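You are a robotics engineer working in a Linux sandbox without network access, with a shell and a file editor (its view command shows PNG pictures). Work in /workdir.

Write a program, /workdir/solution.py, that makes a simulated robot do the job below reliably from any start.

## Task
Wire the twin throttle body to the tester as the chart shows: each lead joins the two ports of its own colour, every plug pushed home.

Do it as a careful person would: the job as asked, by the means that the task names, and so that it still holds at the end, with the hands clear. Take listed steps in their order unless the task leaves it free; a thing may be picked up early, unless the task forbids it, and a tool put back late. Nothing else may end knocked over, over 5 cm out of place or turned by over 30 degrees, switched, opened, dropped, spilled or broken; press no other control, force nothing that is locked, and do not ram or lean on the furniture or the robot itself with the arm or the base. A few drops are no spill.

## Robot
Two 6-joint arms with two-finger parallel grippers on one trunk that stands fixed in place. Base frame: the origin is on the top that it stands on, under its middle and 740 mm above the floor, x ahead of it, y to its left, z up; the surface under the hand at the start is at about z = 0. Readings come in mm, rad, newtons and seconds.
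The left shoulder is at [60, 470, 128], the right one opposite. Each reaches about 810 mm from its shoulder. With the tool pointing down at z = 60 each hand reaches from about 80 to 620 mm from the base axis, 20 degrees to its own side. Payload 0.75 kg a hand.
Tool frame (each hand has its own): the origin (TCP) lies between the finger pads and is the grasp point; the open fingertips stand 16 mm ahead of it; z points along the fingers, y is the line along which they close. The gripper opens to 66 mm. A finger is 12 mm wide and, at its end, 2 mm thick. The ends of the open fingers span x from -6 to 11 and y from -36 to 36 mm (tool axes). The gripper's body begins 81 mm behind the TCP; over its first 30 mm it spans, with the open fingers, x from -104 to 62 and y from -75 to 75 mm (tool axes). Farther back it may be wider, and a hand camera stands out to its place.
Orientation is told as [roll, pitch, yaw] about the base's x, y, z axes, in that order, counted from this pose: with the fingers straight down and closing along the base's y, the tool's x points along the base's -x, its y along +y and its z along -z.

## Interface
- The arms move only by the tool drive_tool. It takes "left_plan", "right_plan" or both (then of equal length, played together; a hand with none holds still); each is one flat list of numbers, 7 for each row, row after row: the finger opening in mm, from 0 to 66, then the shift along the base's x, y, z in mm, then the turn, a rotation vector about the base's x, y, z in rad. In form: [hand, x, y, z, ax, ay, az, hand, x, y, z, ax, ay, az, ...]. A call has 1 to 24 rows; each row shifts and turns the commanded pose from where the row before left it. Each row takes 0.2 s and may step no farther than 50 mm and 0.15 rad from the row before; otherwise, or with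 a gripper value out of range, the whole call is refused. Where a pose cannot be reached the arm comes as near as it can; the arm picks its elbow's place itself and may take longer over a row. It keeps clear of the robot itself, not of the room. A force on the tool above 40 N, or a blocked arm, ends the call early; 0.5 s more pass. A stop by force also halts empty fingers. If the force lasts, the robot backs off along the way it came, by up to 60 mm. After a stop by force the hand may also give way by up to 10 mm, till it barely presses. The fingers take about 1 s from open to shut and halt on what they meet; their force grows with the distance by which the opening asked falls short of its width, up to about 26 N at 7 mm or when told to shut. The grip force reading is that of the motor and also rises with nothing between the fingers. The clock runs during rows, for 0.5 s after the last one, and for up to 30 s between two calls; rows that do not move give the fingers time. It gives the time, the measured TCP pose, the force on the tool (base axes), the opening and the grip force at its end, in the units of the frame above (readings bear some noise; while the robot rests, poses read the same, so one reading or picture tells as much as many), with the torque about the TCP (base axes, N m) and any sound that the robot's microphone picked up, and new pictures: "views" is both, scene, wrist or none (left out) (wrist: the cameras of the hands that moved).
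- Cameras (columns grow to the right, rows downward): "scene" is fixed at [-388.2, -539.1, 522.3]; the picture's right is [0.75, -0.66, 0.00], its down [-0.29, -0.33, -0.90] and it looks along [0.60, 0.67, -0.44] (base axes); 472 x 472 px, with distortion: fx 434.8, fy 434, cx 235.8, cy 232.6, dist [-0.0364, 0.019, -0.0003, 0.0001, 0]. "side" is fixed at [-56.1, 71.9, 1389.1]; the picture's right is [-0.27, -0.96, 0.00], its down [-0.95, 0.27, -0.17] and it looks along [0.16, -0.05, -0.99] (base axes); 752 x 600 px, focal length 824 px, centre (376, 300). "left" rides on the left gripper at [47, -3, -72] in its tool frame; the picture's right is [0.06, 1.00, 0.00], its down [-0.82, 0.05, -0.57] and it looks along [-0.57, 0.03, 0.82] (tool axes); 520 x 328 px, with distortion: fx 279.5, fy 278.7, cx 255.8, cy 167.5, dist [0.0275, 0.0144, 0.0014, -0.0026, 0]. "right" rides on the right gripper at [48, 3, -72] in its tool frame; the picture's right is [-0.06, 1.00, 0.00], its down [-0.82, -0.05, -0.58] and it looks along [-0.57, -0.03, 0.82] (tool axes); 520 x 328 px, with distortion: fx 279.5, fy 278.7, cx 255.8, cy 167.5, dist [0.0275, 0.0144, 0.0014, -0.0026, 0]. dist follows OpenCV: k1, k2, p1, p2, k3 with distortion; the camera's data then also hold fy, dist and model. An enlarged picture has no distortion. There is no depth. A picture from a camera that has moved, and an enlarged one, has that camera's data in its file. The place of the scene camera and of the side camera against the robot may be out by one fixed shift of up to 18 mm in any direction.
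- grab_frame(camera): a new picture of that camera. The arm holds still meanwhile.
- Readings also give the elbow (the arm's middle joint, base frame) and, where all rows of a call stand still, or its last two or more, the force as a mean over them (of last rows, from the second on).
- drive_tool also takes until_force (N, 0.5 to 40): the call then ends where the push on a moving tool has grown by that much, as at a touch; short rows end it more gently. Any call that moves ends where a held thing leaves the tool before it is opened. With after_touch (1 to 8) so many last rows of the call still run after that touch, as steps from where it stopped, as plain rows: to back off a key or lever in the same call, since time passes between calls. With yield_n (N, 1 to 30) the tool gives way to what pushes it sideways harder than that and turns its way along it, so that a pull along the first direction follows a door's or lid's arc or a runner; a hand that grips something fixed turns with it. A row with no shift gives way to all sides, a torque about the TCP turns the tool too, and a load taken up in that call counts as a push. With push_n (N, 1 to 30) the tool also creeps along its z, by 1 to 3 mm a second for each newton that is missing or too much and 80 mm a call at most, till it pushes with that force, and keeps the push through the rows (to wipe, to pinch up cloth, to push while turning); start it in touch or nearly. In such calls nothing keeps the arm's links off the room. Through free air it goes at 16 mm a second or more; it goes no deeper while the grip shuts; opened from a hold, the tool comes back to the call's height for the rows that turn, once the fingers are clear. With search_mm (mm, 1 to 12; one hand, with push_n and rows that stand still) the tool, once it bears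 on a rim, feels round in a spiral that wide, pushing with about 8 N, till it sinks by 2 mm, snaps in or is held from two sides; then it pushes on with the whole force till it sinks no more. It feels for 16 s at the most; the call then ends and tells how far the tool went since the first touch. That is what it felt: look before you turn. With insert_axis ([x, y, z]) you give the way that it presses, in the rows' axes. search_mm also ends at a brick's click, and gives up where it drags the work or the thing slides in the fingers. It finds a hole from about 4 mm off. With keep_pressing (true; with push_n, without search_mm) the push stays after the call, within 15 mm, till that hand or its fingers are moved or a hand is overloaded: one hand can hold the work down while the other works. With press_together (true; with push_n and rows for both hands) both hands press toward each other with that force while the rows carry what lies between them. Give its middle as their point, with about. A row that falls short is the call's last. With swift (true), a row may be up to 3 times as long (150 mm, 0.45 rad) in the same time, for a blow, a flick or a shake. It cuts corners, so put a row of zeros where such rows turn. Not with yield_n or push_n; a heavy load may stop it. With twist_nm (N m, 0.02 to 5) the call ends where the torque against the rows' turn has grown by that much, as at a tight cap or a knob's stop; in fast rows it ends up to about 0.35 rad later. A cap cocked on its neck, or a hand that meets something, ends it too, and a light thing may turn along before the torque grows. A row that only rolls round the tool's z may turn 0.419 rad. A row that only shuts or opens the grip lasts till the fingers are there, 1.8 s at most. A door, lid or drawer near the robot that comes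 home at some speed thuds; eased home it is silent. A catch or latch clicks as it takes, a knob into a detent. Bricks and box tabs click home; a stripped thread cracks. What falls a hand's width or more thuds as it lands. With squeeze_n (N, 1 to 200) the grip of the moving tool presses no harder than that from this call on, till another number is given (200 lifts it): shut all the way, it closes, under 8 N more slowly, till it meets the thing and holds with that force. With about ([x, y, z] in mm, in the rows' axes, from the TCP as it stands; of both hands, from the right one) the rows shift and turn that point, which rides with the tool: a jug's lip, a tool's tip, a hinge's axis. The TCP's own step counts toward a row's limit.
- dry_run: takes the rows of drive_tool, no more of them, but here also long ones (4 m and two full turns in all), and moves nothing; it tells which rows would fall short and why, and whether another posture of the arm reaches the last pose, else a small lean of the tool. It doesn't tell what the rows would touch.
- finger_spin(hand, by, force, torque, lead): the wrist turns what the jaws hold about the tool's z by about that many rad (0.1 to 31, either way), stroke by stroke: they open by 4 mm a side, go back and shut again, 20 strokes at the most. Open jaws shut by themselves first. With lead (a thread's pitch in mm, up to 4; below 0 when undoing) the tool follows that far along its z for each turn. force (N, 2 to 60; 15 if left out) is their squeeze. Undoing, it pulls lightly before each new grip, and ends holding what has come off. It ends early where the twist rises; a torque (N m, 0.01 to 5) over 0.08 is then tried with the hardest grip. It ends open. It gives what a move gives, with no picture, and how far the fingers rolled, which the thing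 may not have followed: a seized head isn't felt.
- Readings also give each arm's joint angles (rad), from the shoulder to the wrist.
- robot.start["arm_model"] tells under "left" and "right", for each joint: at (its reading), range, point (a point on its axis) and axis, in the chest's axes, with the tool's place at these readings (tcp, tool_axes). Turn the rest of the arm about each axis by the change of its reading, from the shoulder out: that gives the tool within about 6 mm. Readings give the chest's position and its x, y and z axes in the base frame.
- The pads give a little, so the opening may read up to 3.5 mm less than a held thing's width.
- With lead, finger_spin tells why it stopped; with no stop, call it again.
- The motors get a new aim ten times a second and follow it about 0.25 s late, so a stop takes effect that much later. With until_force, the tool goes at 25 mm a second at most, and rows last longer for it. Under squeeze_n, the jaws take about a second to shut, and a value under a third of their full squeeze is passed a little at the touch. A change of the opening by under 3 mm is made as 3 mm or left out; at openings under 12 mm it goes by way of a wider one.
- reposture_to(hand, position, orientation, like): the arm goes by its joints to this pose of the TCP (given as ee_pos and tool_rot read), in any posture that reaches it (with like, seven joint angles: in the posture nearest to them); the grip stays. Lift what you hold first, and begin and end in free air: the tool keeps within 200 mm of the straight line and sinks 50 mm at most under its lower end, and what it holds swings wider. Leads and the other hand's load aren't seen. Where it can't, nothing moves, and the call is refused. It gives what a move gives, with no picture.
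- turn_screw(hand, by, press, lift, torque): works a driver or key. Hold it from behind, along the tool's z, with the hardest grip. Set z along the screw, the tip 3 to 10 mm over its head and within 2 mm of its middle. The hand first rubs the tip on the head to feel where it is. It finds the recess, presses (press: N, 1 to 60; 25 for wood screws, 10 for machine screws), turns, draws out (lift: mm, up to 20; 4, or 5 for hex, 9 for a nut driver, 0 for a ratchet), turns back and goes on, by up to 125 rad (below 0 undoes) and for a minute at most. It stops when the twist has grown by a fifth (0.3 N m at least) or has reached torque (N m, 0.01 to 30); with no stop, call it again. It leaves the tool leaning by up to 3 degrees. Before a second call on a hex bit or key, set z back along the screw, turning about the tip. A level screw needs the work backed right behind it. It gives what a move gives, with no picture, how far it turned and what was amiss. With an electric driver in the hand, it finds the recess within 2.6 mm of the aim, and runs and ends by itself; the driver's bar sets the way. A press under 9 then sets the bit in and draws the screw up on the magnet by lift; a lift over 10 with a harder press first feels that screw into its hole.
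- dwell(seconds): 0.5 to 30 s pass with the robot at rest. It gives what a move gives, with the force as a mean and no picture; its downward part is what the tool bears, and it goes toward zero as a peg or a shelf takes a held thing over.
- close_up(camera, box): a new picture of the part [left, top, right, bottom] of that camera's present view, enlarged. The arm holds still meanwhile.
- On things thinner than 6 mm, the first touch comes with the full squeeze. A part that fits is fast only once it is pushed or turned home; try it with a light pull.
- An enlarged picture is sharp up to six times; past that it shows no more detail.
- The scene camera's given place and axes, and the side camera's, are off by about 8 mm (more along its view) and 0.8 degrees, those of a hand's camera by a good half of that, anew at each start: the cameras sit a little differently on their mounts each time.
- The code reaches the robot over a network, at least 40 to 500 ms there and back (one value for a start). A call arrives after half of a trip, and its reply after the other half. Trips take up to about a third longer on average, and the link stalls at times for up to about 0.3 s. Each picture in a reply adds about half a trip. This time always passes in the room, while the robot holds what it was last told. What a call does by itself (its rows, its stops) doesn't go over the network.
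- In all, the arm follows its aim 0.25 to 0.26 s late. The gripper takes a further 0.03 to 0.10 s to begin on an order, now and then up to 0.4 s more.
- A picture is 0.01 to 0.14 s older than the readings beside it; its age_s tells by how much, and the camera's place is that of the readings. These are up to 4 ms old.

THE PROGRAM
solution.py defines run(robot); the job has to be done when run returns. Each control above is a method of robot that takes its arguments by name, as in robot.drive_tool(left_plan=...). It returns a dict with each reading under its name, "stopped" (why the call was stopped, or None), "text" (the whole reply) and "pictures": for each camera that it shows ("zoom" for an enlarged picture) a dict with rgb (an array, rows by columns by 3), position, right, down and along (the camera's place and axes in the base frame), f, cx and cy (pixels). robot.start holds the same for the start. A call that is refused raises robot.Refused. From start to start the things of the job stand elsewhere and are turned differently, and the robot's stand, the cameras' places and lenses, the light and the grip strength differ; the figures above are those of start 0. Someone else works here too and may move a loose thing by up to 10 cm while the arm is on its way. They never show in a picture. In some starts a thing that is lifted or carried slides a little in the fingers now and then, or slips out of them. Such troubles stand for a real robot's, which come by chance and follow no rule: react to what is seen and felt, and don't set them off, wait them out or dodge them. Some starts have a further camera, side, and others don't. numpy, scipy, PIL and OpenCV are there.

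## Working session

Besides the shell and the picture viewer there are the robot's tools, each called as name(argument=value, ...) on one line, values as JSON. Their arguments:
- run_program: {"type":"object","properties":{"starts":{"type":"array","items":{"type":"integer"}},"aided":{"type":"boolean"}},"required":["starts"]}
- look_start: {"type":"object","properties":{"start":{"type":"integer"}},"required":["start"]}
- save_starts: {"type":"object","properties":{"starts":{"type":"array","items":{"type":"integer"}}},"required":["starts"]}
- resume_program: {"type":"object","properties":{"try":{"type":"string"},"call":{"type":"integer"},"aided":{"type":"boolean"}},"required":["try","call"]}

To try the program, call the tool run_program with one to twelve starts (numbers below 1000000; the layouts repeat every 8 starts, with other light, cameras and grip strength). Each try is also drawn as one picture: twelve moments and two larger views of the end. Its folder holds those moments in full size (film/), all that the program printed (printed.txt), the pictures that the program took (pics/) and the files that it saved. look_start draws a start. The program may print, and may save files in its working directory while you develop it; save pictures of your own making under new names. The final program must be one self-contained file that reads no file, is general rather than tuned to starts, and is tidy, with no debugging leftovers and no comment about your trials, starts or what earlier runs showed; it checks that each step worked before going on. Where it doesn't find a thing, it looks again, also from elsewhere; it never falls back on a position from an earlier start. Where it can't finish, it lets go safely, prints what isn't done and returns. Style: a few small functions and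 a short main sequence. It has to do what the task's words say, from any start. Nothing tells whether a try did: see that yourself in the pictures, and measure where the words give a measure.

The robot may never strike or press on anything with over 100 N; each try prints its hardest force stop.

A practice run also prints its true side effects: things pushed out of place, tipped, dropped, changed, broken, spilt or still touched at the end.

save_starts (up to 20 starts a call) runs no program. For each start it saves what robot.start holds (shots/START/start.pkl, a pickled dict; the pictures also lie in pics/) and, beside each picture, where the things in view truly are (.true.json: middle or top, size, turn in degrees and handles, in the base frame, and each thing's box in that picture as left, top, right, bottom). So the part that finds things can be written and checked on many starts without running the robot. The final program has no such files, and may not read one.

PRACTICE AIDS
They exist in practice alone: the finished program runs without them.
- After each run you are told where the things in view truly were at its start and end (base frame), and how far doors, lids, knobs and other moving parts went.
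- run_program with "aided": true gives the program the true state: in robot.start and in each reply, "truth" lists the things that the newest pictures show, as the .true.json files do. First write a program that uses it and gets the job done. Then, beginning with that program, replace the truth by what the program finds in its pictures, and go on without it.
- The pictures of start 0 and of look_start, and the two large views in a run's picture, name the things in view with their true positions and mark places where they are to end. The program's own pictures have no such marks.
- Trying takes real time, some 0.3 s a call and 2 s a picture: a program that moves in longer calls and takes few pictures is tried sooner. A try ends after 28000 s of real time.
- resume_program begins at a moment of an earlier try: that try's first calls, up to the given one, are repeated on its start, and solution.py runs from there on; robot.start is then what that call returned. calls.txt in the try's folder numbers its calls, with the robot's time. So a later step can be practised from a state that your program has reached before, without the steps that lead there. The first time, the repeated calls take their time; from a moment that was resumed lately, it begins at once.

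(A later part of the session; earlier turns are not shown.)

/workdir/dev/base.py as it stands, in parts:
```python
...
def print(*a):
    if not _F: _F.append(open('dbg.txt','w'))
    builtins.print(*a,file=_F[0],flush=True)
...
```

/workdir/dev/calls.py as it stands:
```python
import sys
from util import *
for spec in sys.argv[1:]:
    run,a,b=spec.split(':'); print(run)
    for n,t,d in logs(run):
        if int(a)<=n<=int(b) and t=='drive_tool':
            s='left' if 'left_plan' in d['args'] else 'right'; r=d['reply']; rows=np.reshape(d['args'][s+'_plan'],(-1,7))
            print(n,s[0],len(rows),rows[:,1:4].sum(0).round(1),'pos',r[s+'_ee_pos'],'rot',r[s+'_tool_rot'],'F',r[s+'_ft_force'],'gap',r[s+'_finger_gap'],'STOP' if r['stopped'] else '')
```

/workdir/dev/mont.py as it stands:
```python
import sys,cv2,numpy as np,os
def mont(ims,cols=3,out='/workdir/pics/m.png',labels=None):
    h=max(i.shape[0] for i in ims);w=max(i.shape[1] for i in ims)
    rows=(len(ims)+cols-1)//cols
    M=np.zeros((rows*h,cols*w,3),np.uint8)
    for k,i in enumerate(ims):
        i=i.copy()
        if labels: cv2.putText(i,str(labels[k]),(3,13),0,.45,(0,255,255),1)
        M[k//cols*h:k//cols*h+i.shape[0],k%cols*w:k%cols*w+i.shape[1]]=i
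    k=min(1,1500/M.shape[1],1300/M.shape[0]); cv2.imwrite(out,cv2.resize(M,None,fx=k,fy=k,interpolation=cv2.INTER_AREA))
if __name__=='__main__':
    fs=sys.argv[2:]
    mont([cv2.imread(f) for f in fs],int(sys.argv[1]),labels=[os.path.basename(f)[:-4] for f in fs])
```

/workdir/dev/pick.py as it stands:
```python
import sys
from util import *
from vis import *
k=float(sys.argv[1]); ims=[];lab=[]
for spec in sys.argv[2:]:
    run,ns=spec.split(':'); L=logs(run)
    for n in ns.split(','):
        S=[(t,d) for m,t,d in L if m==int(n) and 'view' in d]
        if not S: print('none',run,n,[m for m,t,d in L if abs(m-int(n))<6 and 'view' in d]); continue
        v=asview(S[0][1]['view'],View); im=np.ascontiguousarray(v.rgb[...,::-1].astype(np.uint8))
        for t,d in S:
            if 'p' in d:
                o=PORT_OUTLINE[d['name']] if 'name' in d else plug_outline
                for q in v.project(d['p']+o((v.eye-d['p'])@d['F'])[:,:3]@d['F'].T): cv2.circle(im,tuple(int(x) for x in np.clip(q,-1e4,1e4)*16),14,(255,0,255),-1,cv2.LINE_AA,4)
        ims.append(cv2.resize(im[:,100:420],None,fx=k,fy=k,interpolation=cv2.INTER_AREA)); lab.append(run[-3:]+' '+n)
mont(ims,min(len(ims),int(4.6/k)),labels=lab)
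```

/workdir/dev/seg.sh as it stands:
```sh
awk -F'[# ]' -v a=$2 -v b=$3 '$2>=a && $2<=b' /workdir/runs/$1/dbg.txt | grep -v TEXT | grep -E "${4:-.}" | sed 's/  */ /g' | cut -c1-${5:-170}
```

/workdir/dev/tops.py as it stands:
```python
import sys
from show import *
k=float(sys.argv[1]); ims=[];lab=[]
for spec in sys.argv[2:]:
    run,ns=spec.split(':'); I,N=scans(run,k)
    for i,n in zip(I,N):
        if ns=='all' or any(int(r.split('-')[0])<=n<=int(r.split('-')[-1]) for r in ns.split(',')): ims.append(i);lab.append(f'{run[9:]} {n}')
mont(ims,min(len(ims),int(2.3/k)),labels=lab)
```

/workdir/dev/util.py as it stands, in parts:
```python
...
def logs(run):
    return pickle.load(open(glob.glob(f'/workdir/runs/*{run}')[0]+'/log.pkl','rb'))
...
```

View /workdir/pics/m.png

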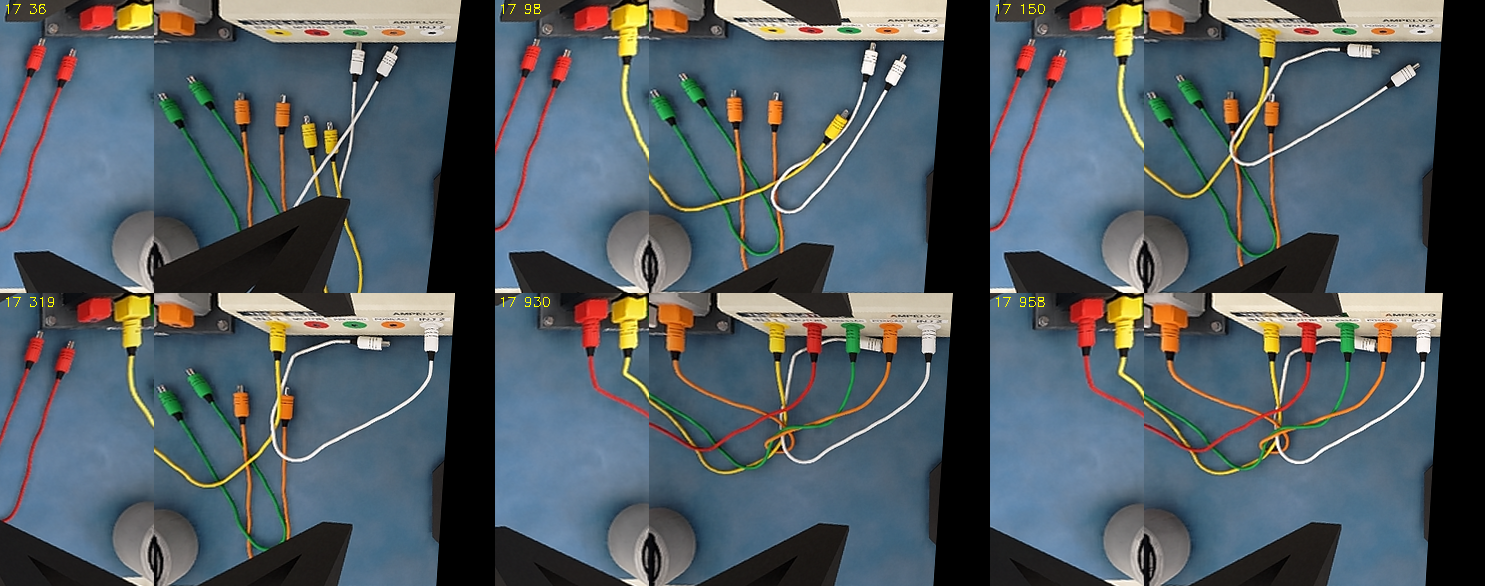

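```bash
cd /workdir/dev; python3 calls.py 023_start17:226:233 023_start17:405:412 023_start8:550:558 023_start8:690:697 | cut -c1-190; sh seg.sh 023_start8 284 304; sh seg.sh 023_start8 527 775 'JOB|grasp|take|SETBACK|cord off|gap'
```

```text
023_start17
226 r 2 [  7.6  -3.8 -15.9] pos [262.6, -257.0, 27.8] rot [0.352, -0.231, -1.592] F [0.2, 1.3, 2.4] gap 0.0 
227 r 9 [0.  2.3 2.8] pos [262.1, -257.8, 26.8] rot [0.347, -0.237, -1.592] F [1.0, 3.4, -0.4] gap 0.0 
228 r 9 [0.8 1.4 1.2] pos [264.2, -256.5, 29.7] rot [0.358, -0.23, -1.59] F [1.8, 1.3, -0.3] gap 0.0 
229 r 3 [0. 0. 0.] pos [263.9, -257.1, 29.9] rot [0.356, -0.234, -1.591] F [2.1, 0.8, -0.1] gap 24.1 
231 r 2 [  2.7  -4.6 -10.4] pos [265.5, -256.6, 24.8] rot [0.352, -0.23, -1.578] F [-4.0, 0.6, 8.6] gap 23.8 
232 r 3 [  5.1  -2.6 -10.8] pos [265.6, -256.5, 24.2] rot [0.361, -0.225, -1.585] F [-0.2, -2.3, -1.9] gap 23.8 STOP
233 r 4 [-46.2  22.1  96.1] pos [221.3, -236.3, 112.5] rot [0.344, -0.236, -1.557] F [0.1, 0.1, -4.5] gap 24.1 
023_start17
405 r 1 [ 10.2  -8.4 -25.2] pos [259.1, -252.8, 46.1] rot [0.352, -0.225, -1.623] F [0.3, 0.7, 2.5] gap 0.0 
406 r 2 [  7.7  -3.  -16.9] pos [266.4, -254.5, 29.0] rot [0.348, -0.227, -1.607] F [-0.7, 1.2, 2.2] gap 0.0 
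407 r 3 [0. 0. 0.] pos [265.4, -254.9, 27.8] rot [0.349, -0.231, -1.606] F [-2.4, 0.8, 4.5] gap 23.5 
409 r 2 [ 3.8 -3.5 -7.4] pos [266.0, -255.1, 25.0] rot [0.354, -0.229, -1.59] F [-11.4, -0.6, 17.6] gap 22.7 
410 r 1 [-3.3  5.2  6. ] pos [265.8, -255.1, 25.0] rot [0.354, -0.229, -1.59] F [-4.1, 1.4, 4.9] gap 22.7 
411 r 3 [  7.1  -7.1 -13.9] pos [265.3, -255.1, 24.6] rot [0.358, -0.227, -1.592] F [-2.3, -2.7, -0.2] gap 23.8 STOP
412 r 4 [-45.6  22.5  95.9] pos [223.1, -236.4, 113.7] rot [0.34, -0.234, -1.566] F [0.0, -0.3, -4.5] gap 23.8 
023_start8
551 r 1 [ 7.2 -3.5 -2.9] pos [229.9, 197.1, 30.0] rot [-0.363, -0.728, 1.24] F [-6.8, 13.0, -0.6] gap 23.0 
552 r 10 [ 5.5 -0.9  1.8] pos [230.4, 196.8, 32.5] rot [-0.351, -0.724, 1.218] F [-13.1, -15.8, -2.1] gap 22.7 
553 r 10 [ 4.  -0.9 -1.3] pos [231.5, 197.3, 32.2] rot [-0.354, -0.728, 1.227] F [-13.3, -9.5, -1.6] gap 22.5 
554 r 10 [ 3.4 -1.2 -1.1] pos [231.7, 197.1, 30.3] rot [-0.365, -0.729, 1.239] F [-11.9, 2.2, -1.3] gap 22.5 
555 r 3 [10.6  2.  -9.1] pos [232.7, 201.4, 29.0] rot [-0.367, -0.733, 1.239] F [-17.0, -21.4, 2.6] gap 22.5 
556 r 4 [ 14.8   1.3 -11.1] pos [234.0, 209.1, 22.6] rot [-0.361, -0.731, 1.247] F [-20.3, -24.3, 5.6] gap 23.0 
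557 r 10 [10.5 -4.1 -0.9] pos [229.8, 211.4, 22.9] rot [-0.354, -0.736, 1.243] F [-0.2, 9.9, 0.6] gap 23.9 STOP
558 r 4 [-60.6 -54.9  79.5] pos [173.8, 158.8, 96.2] rot [-0.361, -0.73, 1.242] F [-0.2, 14.6, -0.2] gap 23.9 
023_start8
690 l 9 [-1.9  0.6  1. ] pos [243.6, 208.1, 26.2] rot [-0.429, -0.73, 0.52] F [-0.3, 1.3, -0.1] gap 23.7 
691 l 9 [-1.  -1.3  1.8] pos [243.0, 207.0, 28.7] rot [-0.438, -0.735, 0.524] F [1.3, 0.6, 0.4] gap 23.7 
692 l 9 [-0.7 -0.8  0.5] pos [242.3, 204.1, 27.8] rot [-0.447, -0.729, 0.524] F [1.6, -2.5, -1.1] gap 23.7 
694 l 2 [ 5.9  3.7 -7.7] pos [244.7, 203.8, 25.8] rot [-0.45, -0.73, 0.525] F [-12.0, 5.6, 17.6] gap 24.4 
695 l 1 [-3.2 -4.6  4.7] pos [244.5, 204.1, 25.7] rot [-0.449, -0.731, 0.524] F [-2.3, 5.3, 4.2] gap 23.7 
696 l 3 [10.2  0.1 -9.3] pos [245.0, 203.3, 25.9] rot [-0.457, -0.737, 0.529] F [1.6, 0.6, 1.1] gap 23.7 STOP
697 l 4 [-78.9   5.8  79.3] pos [169.5, 213.2, 101.4] rot [-0.461, -0.742, 0.536] F [0.4, 0.4, -4.7] gap 23.7 
#284 order ['white', 'green', 'red']
#284 JOB white [160. -32. 8.] tester -265.09 right
#286 gaze [160. -32. 8.] [(array([159.65, -38.15, 11.28]), 0.87), (array([158.28, -38.92, 13.34]), 0.87), (array([159.7 , -38.13, 11.22]), 0.88)]
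#286 grasp [20. 0.22 0. 0. ] 0.16 [171.37 -29.67 7.05] [ 35.93 -15.9 ] 0.88
#289 take [171.4 -28.54 7.95] [ 35.81 -16.16] 0.94 at [-0.1 -2.54 71.97] [-0.3 1.6 2.1]
#297 take [173.45 -26.64 7.38] [ 36.69 -11.58] 0.95 at [-3.93 -0.89 27.83] [ 0.1 3.7 -0.7]
#300 take [173. -26.26 7.33] [ 36.6 -11.6] 0.98 at [ 0.48 0.95 29.38] [ 0.1 0. -1.9]
#303 SETBACK the right hand has met something
#527 JOB red [278. 246. 8.] tester -130.09 right
#529 grasp [70. 0.7 -0.42 0.55] 37.22 [290.8 261.31 7.58] [42.66 -0.46] 0.88
#535 take [291.16 266.14 7.97] [44.04 -0.11] 0.81 at [-5.75 -0.94 72.87] [-1.7 0.5 -0.8]
#535 cord off 1.0 17
#540 take [290.35 266.64 7.66] [44.04 -0.11] 0.24 at [-1.55 -6.96 29.47] [-2.2 -9.5 2.3]
#540 cord off -11.75 4
#545 take [300.07 261.08 11.22] [44.04 -0.11] 0.41 at [ 3.36 -3.98 32.26] [-5.1 -0.3 -1.5]
#545 cord off -6.5 7
#550 take [305.41 257.97 13.23] [44.04 -0.11] 0.2 at [ 2.38 -6.95 32.93] [-7.5 7.6 -2.5]
#550 cord off -0.75 8
#557 SETBACK stopped in row 4 (right hand): the arm was blocked (hand on something outside); the commanded pose is now the measured one
#561 JOB red [278. 250. 8.] tester -130.09 left
#563 grasp [54. 0.17 -0.42 0. ] 27.17 [291.37 265.66 10.14] [61.83 0.71] 0.92
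#566 take [290.4 266.35 9.7 ] [62.04 1.01] 0.95 at [ 0.91 0.18 73.94] [-0.2 -1.8 2.6]
#566 cord off 1.0 9
#571 take [290.14 265.91 8.55] [62.04 0.77] 0.9 at [ 1.72 -2.61 26.99] [-1.2 0.2 0.9]
#571 cord off 1.25 8
#574 SETBACK the left hand has met something
#578 JOB red [282. 246. 8.] tester -130.09 left
#580 grasp [54. 0.17 -0.42 0. ] -16.73 [291.17 266.87 9.95] [61.87 1.19] 0.92
#583 take [290.46 266.14 9.38] [61.95 0.95] 0.95 at [ 1.15 -0.65 73.5 ] [ 0.3 -2.2 3.4]
#583 cord off 1.0 9
#590 take [290.31 265.83 8.28] [61.88 0.77] 0.9 at [ 2.6 -2.04 28.21] [0.2 1.9 1.3]
#590 cord off 1.25 8
#593 SETBACK the left hand has met something
#611 JOB red [248. 266. 8.] throttle body 210.67 left
#613 grasp [20. 0.34 0. 0. ] 0.08 [256.19 278.56 10.32] [56.27 0.73] 0.93
#616 take [256.18 278.01 9.99] [56.14 0.9 ] 0.95 at [ 0.41 -1.48 75.91] [ 0.1 -0.8 3.1]
#621 take [255.97 278.1 9.38] [56.04 0.63] 0.95 at [ 1.6 -1.42 27.25] [-1.6 -0.5 1.6]
#627 take [255.8 278.24 9.02] [56.1 0.89] 0.94 at [ 0.1 -1.72 10.18] [-0.1 0.1 -2.1]
#628 gap 14.3
#677 JOB red [284. 250. 8.] tester -130.09 left
#679 grasp [70. 0.7 -0.42 -0.55] 40.44 [290.97 264.92 10.6 ] [61.22 0.38] 0.95
#682 take [290.97 264.92 10.6 ] [61.22 0.38] 0.35 at [ 0.63 -3.52 71.77] [-2. -1.2 2.7]
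#682 cord off 2.0 16
#688 take [290.52 266.77 10. ] [61.22 0.38] 0.17 at [ 4.61 2.41 29.43] [0.5 0.7 1.8]
#688 cord off -1.25 25
#693 take [290.77 265.61 10.39] [61.22 0.38] 0.24 at [-1.33 0.73 26.54] [ 1.6 -2.5 -1.1]
#693 cord off 0.25 27
#696 SETBACK stopped in row 3 (left hand): the force on the tool passed its limit at 51 N (the readings are from after the stop); the commanded pose is now the measured o
#714 JOB red [282. 246. 8.] tester -130.09 left
#716 grasp [20. 0.34 -0.28 0. ] 39.38 [291.01 263.88 9.65] [64.16 0.17] 0.96
#719 take [289.47 265.7 9.85] [64.59 0.98] 0.72 at [-3.12 1.25 74.53] [ 1. -0.3 2.1]
#725 take [289.52 265.61 8.66] [64.47 0.64] 0.61 at [ 7.98 -10.76 23.5 ] [-10. 10.5 13.8]
#728 SETBACK the left hand has met something
#746 JOB red [254. 204. 8.] tester -130.09 left
#752 grasp [54. 0.35 0.21 0. ] 19.47 [243.39 193.39 8. ] [-135. 0.] 0.19
#755 take [243.39 193.39 8. ] [-135. 0.] 0.24 at [ 0.08 -2.66 76.35] [2.2 0.3 2.7]
#755 cord off -3.75 36
#760 take [240.63 195.81 7.23] [-135. 0.] 0.28 at [ 0.98 -2.27 29.92] [ 0.3 3. 10. ]
#760 cord off -11.25 24
#765 take [232.28 202.99 4.93] [-135. 0.] 0.24 at [ 0.01 -1.51 29.55] [ 2.2 -1. 5. ]
#765 cord off -13.25 11
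#767 take [222.43 211.45 2.27] [-135. 0.] 0.26 at [ 1.14 -1.31 28.38] [ 4.8 -4.7 2.7]
#767 cord off -17.41 11
#770 SETBACK the left hand has met something
#774 JOB red [232. 276. 8.] tester -130.09 left
```

```bash
cd /workdir/dev; python3 tops.py 0.75 023_start8:284,527,677 023_start16:342,520,893
```

```text
(no output)
```

View /workdir/pics/m.png

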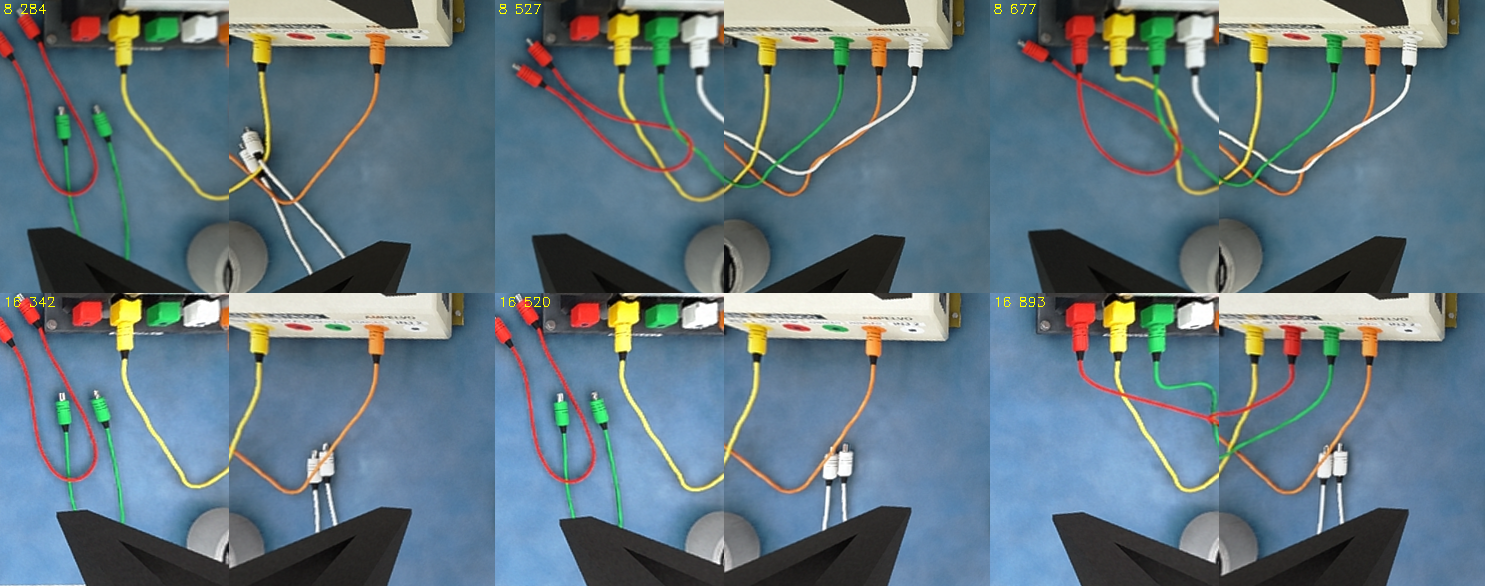

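```bash
cd /workdir/dev; sh seg.sh 023_start16 342 580 'JOB|grasp|take|SETBACK|cord off|gap' 150; sh seg.sh 023_start19 452 560 'JOB|gaze|grasp|take|SETBACK|cord off|gap' 150; python3 calls.py 023_start16:362:367 023_start16:398:402| cut -c1-150; python3 pick.py 0.9 023_start16:344,355 023_start19:454,455,457
```

```text
#342 JOB white [ 114. -114. 8.] throttle body 73.36 left
#344 grasp [20. 0.34 -0.14 0. ] 18.41 [ 129.64 -124.74 5.24] [0.26 0.6 ] 0.88
#350 take [ 130.5 -124.58 4.29] [0.13 0.66] 0.86 at [-2. -2.15 69.4 ] [ 1.3 6.2 -2.2]
#355 take [ 132.54 -127.33 4.47] [0.54 0.54] 0.76 at [-4.23 -5.1 26.42] [-0.7 6.8 0.7]
#360 take [ 133.28 -128.3 4.32] [0.3 0.54] 0.79 at [-2.39 -2.96 23.84] [-0.1 1.4 -2.2]
#362 take [ 132.97 -128.08 4.02] [0.26 0.55] 0.81 at [ 0.69 0.49 28.89] [-0.3 5. -3. ]
#367 SETBACK the left hand has met something
#385 JOB white [ 116. -120. 8.] throttle body 73.36 left
#387 grasp [20. 0.34 -0.14 0. ] 20.35 [ 132.25 -128.3 5.12] [-0.08 0.55] 0.88
#390 take [ 133.3 -128.62 4.9 ] [-0.23 0.76] 0.84 at [-1.56 0.54 72.34] [-0.9 -2.2 2.2]
#398 take [ 133.3 -128.62 4.9 ] [-0.23 0.76] 0.17 at [-0.12 -1.51 26.32] [ 0.1 -3.9 0.8]
#402 SETBACK the left hand has met something
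#420 JOB white [ 122. -158. 8.] throttle body 73.36 left
#422 grasp [54. 0.35 -0.21 0. ] -22.38 [ 138.52 -163.44 5.46] [-2.93 -0.04] 0.94
#428 take [ 139.98 -164.28 4.46] [-2.66 0.83] 0.92 at [ 11. -6.96 108.28] [ 1.3 12.5 -2.4]
#428 cord off 0.25 16
#436 take [ 139.82 -164.44 4.58] [-2.71 0.81] 0.95 at [ 10.85 -4.55 107.19] [ 0.3 -2.8 1.6]
#436 cord off 0.25 16
#441 take [ 139.81 -164.42 4.67] [-2.68 0.75] 0.94 at [ 10.67 -4.87 106.78] [-0.4 -1.9 2.4]
#441 cord off 0.25 16
#446 take [ 139.88 -164.35 4.67] [-2.7 0.8] 0.92 at [ 10.34 -5.18 106.6 ] [-0.4 -1.2 1.6]
#446 cord off 0.25 16
#456 take [ 140.04 -164.26 4.78] [-2.74 0.91] 0.93 at [ 7.03 -5.28 99.65] [-0.2 2.5 0.1]
#456 cord off 0.25 15
#457 gap 0.0
#458 SETBACK the fingers missed the white plug
#477 JOB white [ 124. -156. 8.] throttle body 73.36 left
#479 grasp [20. 0.34 -0.28 0. ] 21.48 [ 139.08 -163.87 4.93] [-2.89 0.32] 0.92
#485 take [ 140.2 -163.72 4.79] [-2.68 0.6 ] 0.89 at [-2.99 0.91 70.7 ] [-0.1 -8.4 0.5]
#490 take [ 140.41 -161.26 4.16] [-2.62 0.47] 0.96 at [ 1.92 3.53 28.31] [-0.5 9.7 0.2]
#495 take [ 139.88 -164.35 4.48] [-2.58 0.18] 0.93 at [ 0.79 -2.69 29.73] [ 0.3 -3. 4.3]
#499 take [ 139.72 -166.61 4.24] [-2.79 0.18] 0.97 at [-0.29 -1.43 30.37] [ 0.4 11. 2.9]
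#502 SETBACK the left hand has met something
#520 JOB white [ 124. -162. 8.] tester -268.69 right
#522 grasp [20. 0.34 0. 0. ] 10.34 [ 139.53 -169.88 10.22] [-4.05 0.22] 0.95
#525 take [ 139.5 -169.53 9.46] [-4.2 0.44] 0.98 at [-0.37 1.73 72.05] [-0.8 1.1 2.7]
#533 take [ 140.32 -167.92 8.58] [-3.16 0.56] 1.0 at [-1.14 3.36 26.31] [ 1.5 -1.2 -0.3]
#536 take [ 140.07 -167.55 8.82] [-3.18 0.56] 0.99 at [ 0.36 -0.71 28.92] [-0.4 0.1 -1.3]
#539 SETBACK the right hand has met something
#557 JOB white [ 124. -158. 8.] tester -268.69 right
#559 grasp [20. 0.34 0. 0. ] 12.94 [ 140.11 -168.32 9.82] [-3.04 0.27] 0.96
#562 take [ 140.41 -167.68 9.04] [-3.12 0.3 ] 0.98 at [ 1.44 1.6 73.96] [-1.7 1. 2.5]
#570 take [ 140.26 -167.78 8.62] [-3.26 0.61] 1.0 at [ 0.06 1.47 27.79] [-0.8 -0.9 -1.3]
#573 SETBACK the right hand has met something
#452 JOB yellow [ 242. -182. 8.] tester -84.89 right
#454 gaze [ 242. -182. 8.] [(array([ 247.5 , -175.63, 9.68]), 0.94), (array([ 246.75, -174.73, 11.29]), 0.92), (array([ 247.49, -175.63, 9.7 ]), 0.94)
#454 grasp [70. 0.35 0. 0. ] 18.89 [ 256.9 -187.33 9.7 ] [-51.21 0.07] 0.94
#457 take [ 256.82 -187.5 8.77] [-51.06 0.07] 0.9 at [-3.85 -2.13 74.73] [1.2 0.8 2.3]
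#457 SETBACK the yellow plug isn't where it was seen
#461 JOB yellow [ 246. -176. 8.] tester -84.89 right
#463 gaze [ 246. -176. 8.] [(array([ 246.47, -174.28, 11.22]), 0.75), (array([ 247.35, -174.78, 9.83]), 0.77), (array([ 247.4 , -174.82, 9.76]), 0.78)
#463 grasp [70. 0.35 0. 0. ] 18.92 [ 256.81 -186.49 9.7 ] [-51.12 -0.22] 0.78
#469 take [ 256.62 -187.23 8.88] [-51.12 0. ] 0.93 at [-1.91 0.38 71.61] [ 0.8 1.6 -1.2]
#469 SETBACK the yellow plug isn't where it was seen
#473 JOB yellow [ 246. -176. 8.] tester -84.89 right
#475 gaze [ 246. -176. 8.] [(array([ 246.16, -174.22, 11.9 ]), 0.72), (array([ 247.27, -174.88, 10.15]), 0.75), (array([ 247.15, -174.81, 10.33]), 0.7
#475 grasp [70. 0.35 0. 0. ] -25.07 [ 256.68 -186.56 10.06] [-51.15 -0.34] 0.75
#481 take [ 256.49 -187.43 9.02] [-51.15 0.04] 0.93 at [-1.13 -1.39 72.59] [-0.2 1.6 -1.3]
#481 SETBACK the yellow plug isn't where it was seen
#499 JOB yellow [ 248. -176. 8.] tester -84.89 right
#501 gaze [ 248. -176. 8.] [(array([ 247.31, -174.83, 9.97]), 0.63), (array([ 242.42, -172.06, 17.58]), 0.61), (array([ 247.3 , -174.84, 9.98]), 0.63)
#501 grasp [70. 0.35 0. 0. ] 18.92 [ 256.71 -186.52 9.93] [-51.14 -0.2 ] 0.63
#507 take [ 256.65 -186.95 8.99] [-51.08 -0.07] 0.91 at [ 0.16 0.91 72.65] [-1. -3.2 -2.3]
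#507 SETBACK the yellow plug isn't where it was seen
#525 JOB yellow [ 246. -176. 8.] tester -84.89 right
#527 gaze [ 246. -176. 8.] [(array([ 246.82, -174.7 , 10.44]), 0.79), (array([ 244.82, -173.56, 13.62]), 0.71), (array([ 247. , -174.82, 10.18]), 0.79
#527 grasp [70. 0.35 0. 0. ] 18.96 [ 256.3 -186.33 10.23] [-50.81 -0.83] 0.79
#533 take [ 256.43 -187.05 9.17] [-51.22 -0.18] 0.92 at [-0.44 0.97 69.72] [-0.2 1.3 -3.1]
#533 cord off 0.0 1
#538 take [ 256.06 -186.4 9. ] [-53.23 -0.1 ] 0.93 at [ 0.53 4.53 26.03] [-1.5 0.9 2.7]
#538 cord off -0.25 8
#543 take [ 254.33 -184.45 8.95] [-55.41 -0.07] 0.92 at [ 1.48 2.62 26.26] [-1.6 0.7 -0.7]
#543 cord off -0.75 8
#545 take [ 253.99 -184.62 8.69] [-55.52 0.01] 0.92 at [ 1.06 0.8 28.55] [-2.6 -7.4 0.8]
#545 cord off -0.5 9
#550 take [ 253.94 -184.72 8.54] [-55.44 -0.03] 0.88 at [ 1.39 -1.5 13.81] [-1.2 2. 11.1]
#550 cord off -0.25 8
#551 gap 2.6
023_start16
363 l 4 [  3.    1.7 -17.9] pos [108.2, -119.0, 27.8] rot [-0.133, -0.375, 0.025] F [-1.0, -6.4, 2.5] gap 24.1 
364 l 2 [  3.7  -1.3 -10.5] pos [110.1, -120.8, 26.5] rot [-0.134, -0.377, 0.028] F [-0.7, 12.4, 5.6] gap 24.1 
365 l 9 [-0.8  0.8 -6.2] pos [110.6, -123.9, 26.4] rot [-0.145, -0.379, 0.021] F [-0.9, 2.2, 9.3] gap 24.1 
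366 l 9 [ 0.6  1.9 -4.6] pos [111.1, -123.1, 26.0] rot [-0.143, -0.381, 0.028] F [-0.3, 3.2, 12.2] gap 24.1 
367 l 1 [-0.7 -3.   8.7] pos [111.1, -122.9, 26.1] rot [-0.14, -0.381, 0.028] F [-0.4, 11.9, 6.0] gap 24.1 
023_start16
399 l 2 [  5.   -0.7 -10.6] pos [107.9, -119.8, 31.2] rot [-0.129, -0.375, 0.019] F [-0.4, 2.5, 1.8] gap 24.1 
400 l 3 [  4.4  -0.1 -13.6] pos [109.0, -124.1, 27.8] rot [-0.147, -0.375, 0.014] F [-0.8, 5.3, 9.0] gap 24.1 
401 l 9 [ 0.5  1.3 -3.7] pos [109.7, -124.5, 27.7] rot [-0.149, -0.379, 0.014] F [-2.7, -10.2, 12.1] gap 24.1 
402 l 1 [-2.4 -4.   9.7] pos [109.8, -124.9, 27.7] rot [-0.155, -0.379, 0.014] F [-2.3, -11.2, 7.6] gap 24.1 
none 023_start19 455 [452, 452, 454, 454, 454, 454, 454, 454, 457]
```

View /workdir/pics/m.png

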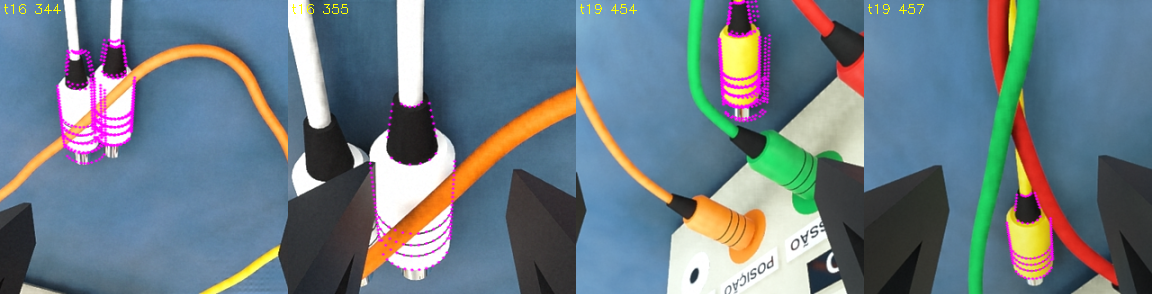

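```bash
cd /workdir/dev; python3 calls.py 023_start16:422:431 023_start16:536:539 | cut -c1-150; grep -a TEXT ../runs/023_start16/dbg.txt | awk -F'[# ]' '$2>=422 && $2<=431' | cut -c1-400; cat ../runs/023*/dbg.txt | grep -a TEXT | sed 's/^#[0-9]* //; s/[-0-9.]\+/N/g' | sort | uniq -c | sort -rn | cut -c1-260 | head -20
```

```text
023_start16
423 l 2 [-30.  -17.3  -9.7] pos [65.4, -123.1, 108.0] rot [-0.208, -0.384, -0.012] F [1.9, 15.1, -1.1] gap 30.7 
424 l 2 [  0.8 -14.6 -33.8] pos [65.4, -123.1, 108.1] rot [-0.208, -0.384, -0.012] F [2.2, 14.2, -2.7] gap 30.7 
425 l 10 [ -1.8 -13.8 -31. ] pos [65.3, -123.2, 108.1] rot [-0.208, -0.384, -0.012] F [2.6, 13.9, -2.5] gap 30.7 
426 l 9 [ -0.7  -6.9 -17.1] pos [65.3, -123.3, 108.2] rot [-0.208, -0.384, -0.012] F [2.5, 13.4, -1.8] gap 30.7 
427 l 9 [ -0.7  -6.9 -17.1] pos [65.3, -123.4, 108.2] rot [-0.209, -0.384, -0.012] F [1.3, 12.5, -2.4] gap 30.7 
429 l 3 [0. 0. 0.] pos [65.6, -123.3, 107.7] rot [-0.203, -0.387, -0.01] F [1.3, 11.4, -1.7] gap 0.0 
430 l 2 [ 11.8 -14.3 -44.9] pos [65.5, -123.5, 107.7] rot [-0.204, -0.387, -0.01] F [1.4, 8.3, -0.3] gap 0.0 
431 l 9 [ 14.3 -25.  -74.8] pos [65.5, -123.5, 107.7] rot [-0.204, -0.387, -0.01] F [1.0, 7.5, 0.6] gap 0.0 
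023_start16
537 r 3 [  4.   -2.9 -11. ] pos [110.9, -162.0, 33.7] rot [0.044, -0.342, -0.122] F [-0.8, -1.5, 9.7] gap 23.8 
538 r 3 [  4.2  -3.2 -12.1] pos [111.8, -157.3, 33.4] rot [0.067, -0.34, -0.122] F [-5.5, -1.5, 26.9] gap 23.8 
539 r 1 [-4.7 11.  15.2] pos [112.1, -157.5, 33.8] rot [0.068, -0.338, -0.125] F [-1.9, 2.7, 6.5] gap 23.8 
     85 TEXT ['heard: snap']
      9 TEXT ['the right tool went since the first touch: [N, N, N]', 'heard: snap', 'stopped in row N (right hand): it sank and bears again, or is held from two sides; the commanded pose is now the measured one']
      7 TEXT ['stopped in row N (right hand): the force on the tool passed its limit at N N (the readings are from after the stop); the commanded pose is now the measured one']
      6 TEXT ['stopped in row N (right hand): the arm was blocked; the commanded pose is now the measured one']
      4 TEXT ['the right tool went since the first touch: [N, N, N]']
      2 TEXT ['the left tool went since the first touch: [N, N, N]', 'heard: snap', 'stopped in row N (left hand): it sank and bears again, or is held from two sides; the commanded pose is now the measured one']
      1 TEXT ['the right tool went since the first touch: [N, N, N]', 'heard: snap']
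      1 TEXT ['the left tool went since the first touch: [N, N, N]']
      1 TEXT ['stopped in row N (right hand): the arm was blocked (hand on something outside); the commanded pose is now the measured one']
      1 TEXT ['stopped in row N (left hand): the force on the tool passed its limit at N N (the readings are from after the stop); the commanded pose is now the measured one']
      1 TEXT ['stopped in row N (left hand): the arm was blocked; the commanded pose is now the measured one']
      1 TEXT ['heard: snap', 'stopped in row N (right hand): the arm was blocked; the commanded pose is now the measured one']
      1 TEXT ['heard: snap', 'stopped in row N (left hand): the arm was blocked; the commanded pose is now the measured one']
```

```bash
cd /workdir/dev; ls ../runs/023_start17 | head -20; sh seg.sh 023_start17 755 772 '.' 130; sh seg.sh 023_start17 1370 1700 'JOB|grasp|SETBACK|gap|spot' 150 | tail -32; cat util.py; cat > force_stat.py <<'E'
import sys,glob
from util import *
F=[]
for d in sorted(glob.glob('/workdir/runs/'+sys.argv[1])):
    run=d.split('/')[-1]
    for n,t,x in logs(run):
        if t=='drive_tool':
            s='left' if 'left_plan' in x['args'] else 'right'; r=x['reply']
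            if r[s+'_finger_gap']>20 or r[s+'_ee_pos'][0]<235: F.append((np.linalg.norm(r[s+'_ft_force'][:2]),abs(r[s+'_ft_force'][0]),run[4:],n))
a=np.array([f[:2] for f in F]); print(len(a),np.percentile(a,[50,90,99,99.7],axis=0).T)
print([(round(f[0]),round(f[1]),f[2][5:],f[3]) for f in F if f[0]>18 or f[1]>11])
E
python3 force_stat.py '023*'
```

```text
calls.txt
dbg.txt
film
film.png
log.pkl
pics
printed.txt
solution.py
#758 scan r(254,100,59)0.96 w(284,-292,-97)0.21
#762 scan r(250,98,59)1.00 w(284,-292,-97)0.21
#766 scan r(250,98,59)1.00 w(284,-292,-97)0.21
#770 scan r(250,98,59)1.00 w(282,-300,82)0.32
#772 order ['red', 'white']
#772 JOB red [250. 98. 8.] throttle body 110.83 left
#1370 JOB white [ 282. -300. 8.] throttle body -24.17 right
#1372 grasp [54. 0.52 -0.42 -0.55] 14.79 [ 284.51 -286.87 8.94] [77.41 -2.73] 0.69
#1389 SETBACK stopped in row 2 (right hand): the force on the tool passed its limit at 44 N (the readings are from after the stop); the commanded pose
#1407 JOB white [ 282. -298. 8.] throttle body -24.17 right
#1411 grasp [20. 0.11 0.28 0. ] 84.08 [ 280.64 -305.3 8.53] [-99. 0.09] 0.89
#1411 SETBACK the hand can't get at the white plug
#1428 JOB white [ 282. -298. 8.] throttle body -24.17 right
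#1430 grasp [20. 0. 0.28 0. ] 64.48 [ 274.3 -312.54 16.36] [-99.68 1.29] 0.53
#1435 SETBACK the white plug isn't where it was seen
#1454 JOB white [ 282. -298. 8.] throttle body -24.17 right
#1456 grasp [54. 0.17 0.42 0. ] 22.14 [ 273.89 -314.18 17.81] [-99.25 0.3 ] 0.58
#1461 SETBACK the white plug isn't where it was seen
#1480 JOB white [ 282. -298. 8.] throttle body -24.17 right
#1482 grasp [20. 0. 0.28 0. ] 60.38 [ 273.74 -313.72 17. ] [-99.13 0.19] 0.58
#1486 SETBACK the white plug isn't where it was seen
#1505 JOB white [ 282. -298. 8.] throttle body -24.17 right
#1507 grasp [20. 0.11 0.28 0. ] 80.87 [ 279.55 -308.3 8.54] [-99.1 0.59] 0.67
#1507 SETBACK the hand can't get at the white plug
import pickle,glob,sys,cv2,numpy as np
sys.path.insert(0,'/workdir/dev')
from mont import mont
np.set_printoptions(suppress=True,linewidth=200,precision=2)
def load(run):
    """list of (tag, picture, last readings, truth)"""
    L=pickle.load(open(f'/workdir/runs/{run}/log.pkl','rb')); out=[];last=None
    for tag,r in L:
        if 'left_ee_pos' in r: last=r
        if 'zoom' in r.get('pictures',{}): out.append((tag,r['pictures']['zoom'],last,r.get('truth')))
    return out
def bgr(p): return np.ascontiguousarray(p['rgb'][...,::-1])
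def draw(view,dbgs,k=2,crop=True,pad=15):
    im=cv2.resize(view.rgb[...,::-1].astype(np.uint8),None,fx=k,fy=k,interpolation=cv2.INTER_CUBIC)
    for d in dbgs:
        for p,g in zip(d['px'],d['good']): cv2.circle(im,tuple(int(v) for v in (p*k+(k-1)/2)*16),16,(255,0,0) if g else (255,0,255),-1,cv2.LINE_AA,4)
    if crop:
        P=np.vstack([d['px'] for d in dbgs]);a=np.maximum((P.min(0)-pad)*k,0).astype(int);b=((P.max(0)+pad)*k).astype(int)
        im=im[a[1]:b[1],a[0]:b[0]]
    return im
def logs(run):
    return pickle.load(open(glob.glob(f'/workdir/runs/*{run}')[0]+'/log.pkl','rb'))
def asview(d,cls):
    v=cls.__new__(cls); v.__dict__.update(d); v.rgb=v.rgb.astype(np.float32); return v
4234 [[ 3.54 10.59 17.65 19.84]
 [ 0.9   2.6   8.67 13.45]]
[(19, 3, '16', 40), (19, 1, '16', 609), (13, 13, '17', 164), (13, 13, '17', 165), (19, 18, '17', 166), (21, 20, '17', 168), (12, 12, '17', 195), (19, 18, '17', 196), (11, 11, '17', 330), (12, 12, '17', 332), (15, 15, '17', 333), (14, 13, '17', 370), (13, 12, '17', 372), (17, 17, '17', 373), (11, 11, '17', 409), (22, 11, '17', 935), (27, 14, '17', 963), (20, 9, '17', 993), (20, 9, '17', 1059), (14, 12, '17', 1088), (20, 9, '17', 1219), (19, 8, '17', 1295), (12, 11, '17', 1383), (16, 16, '17', 1387), (18, 1, '19', 298), (18, 3, '20', 436), (19, 1, '21', 50), (19, 0, '21', 58), (20, 4, '22', 156), (13, 13, '22', 320), (21, 1, '23', 545), (20, 0, '23', 557), (18, 0, '23', 558), (18, 0, '23', 569), (18, 2, '23', 570), (20, 14, '23', 637), (23, 0, '23', 642), (19, 2, '23', 646), (20, 2, '23', 647), (20, 3, '8', 40), (18, 3, '8', 44), (18, 3, '8', 55), (21, 13, '8', 552), (16, 13, '8', 553), (12, 12, '8', 554), (27, 17, '8', 555), (32, 20, '8', 556), (24, 19, '8', 573), (25, 19, '8', 592), (13, 12, '8', 694), (27, 15, '8', 727), (18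, 6, '8', 792)]
```

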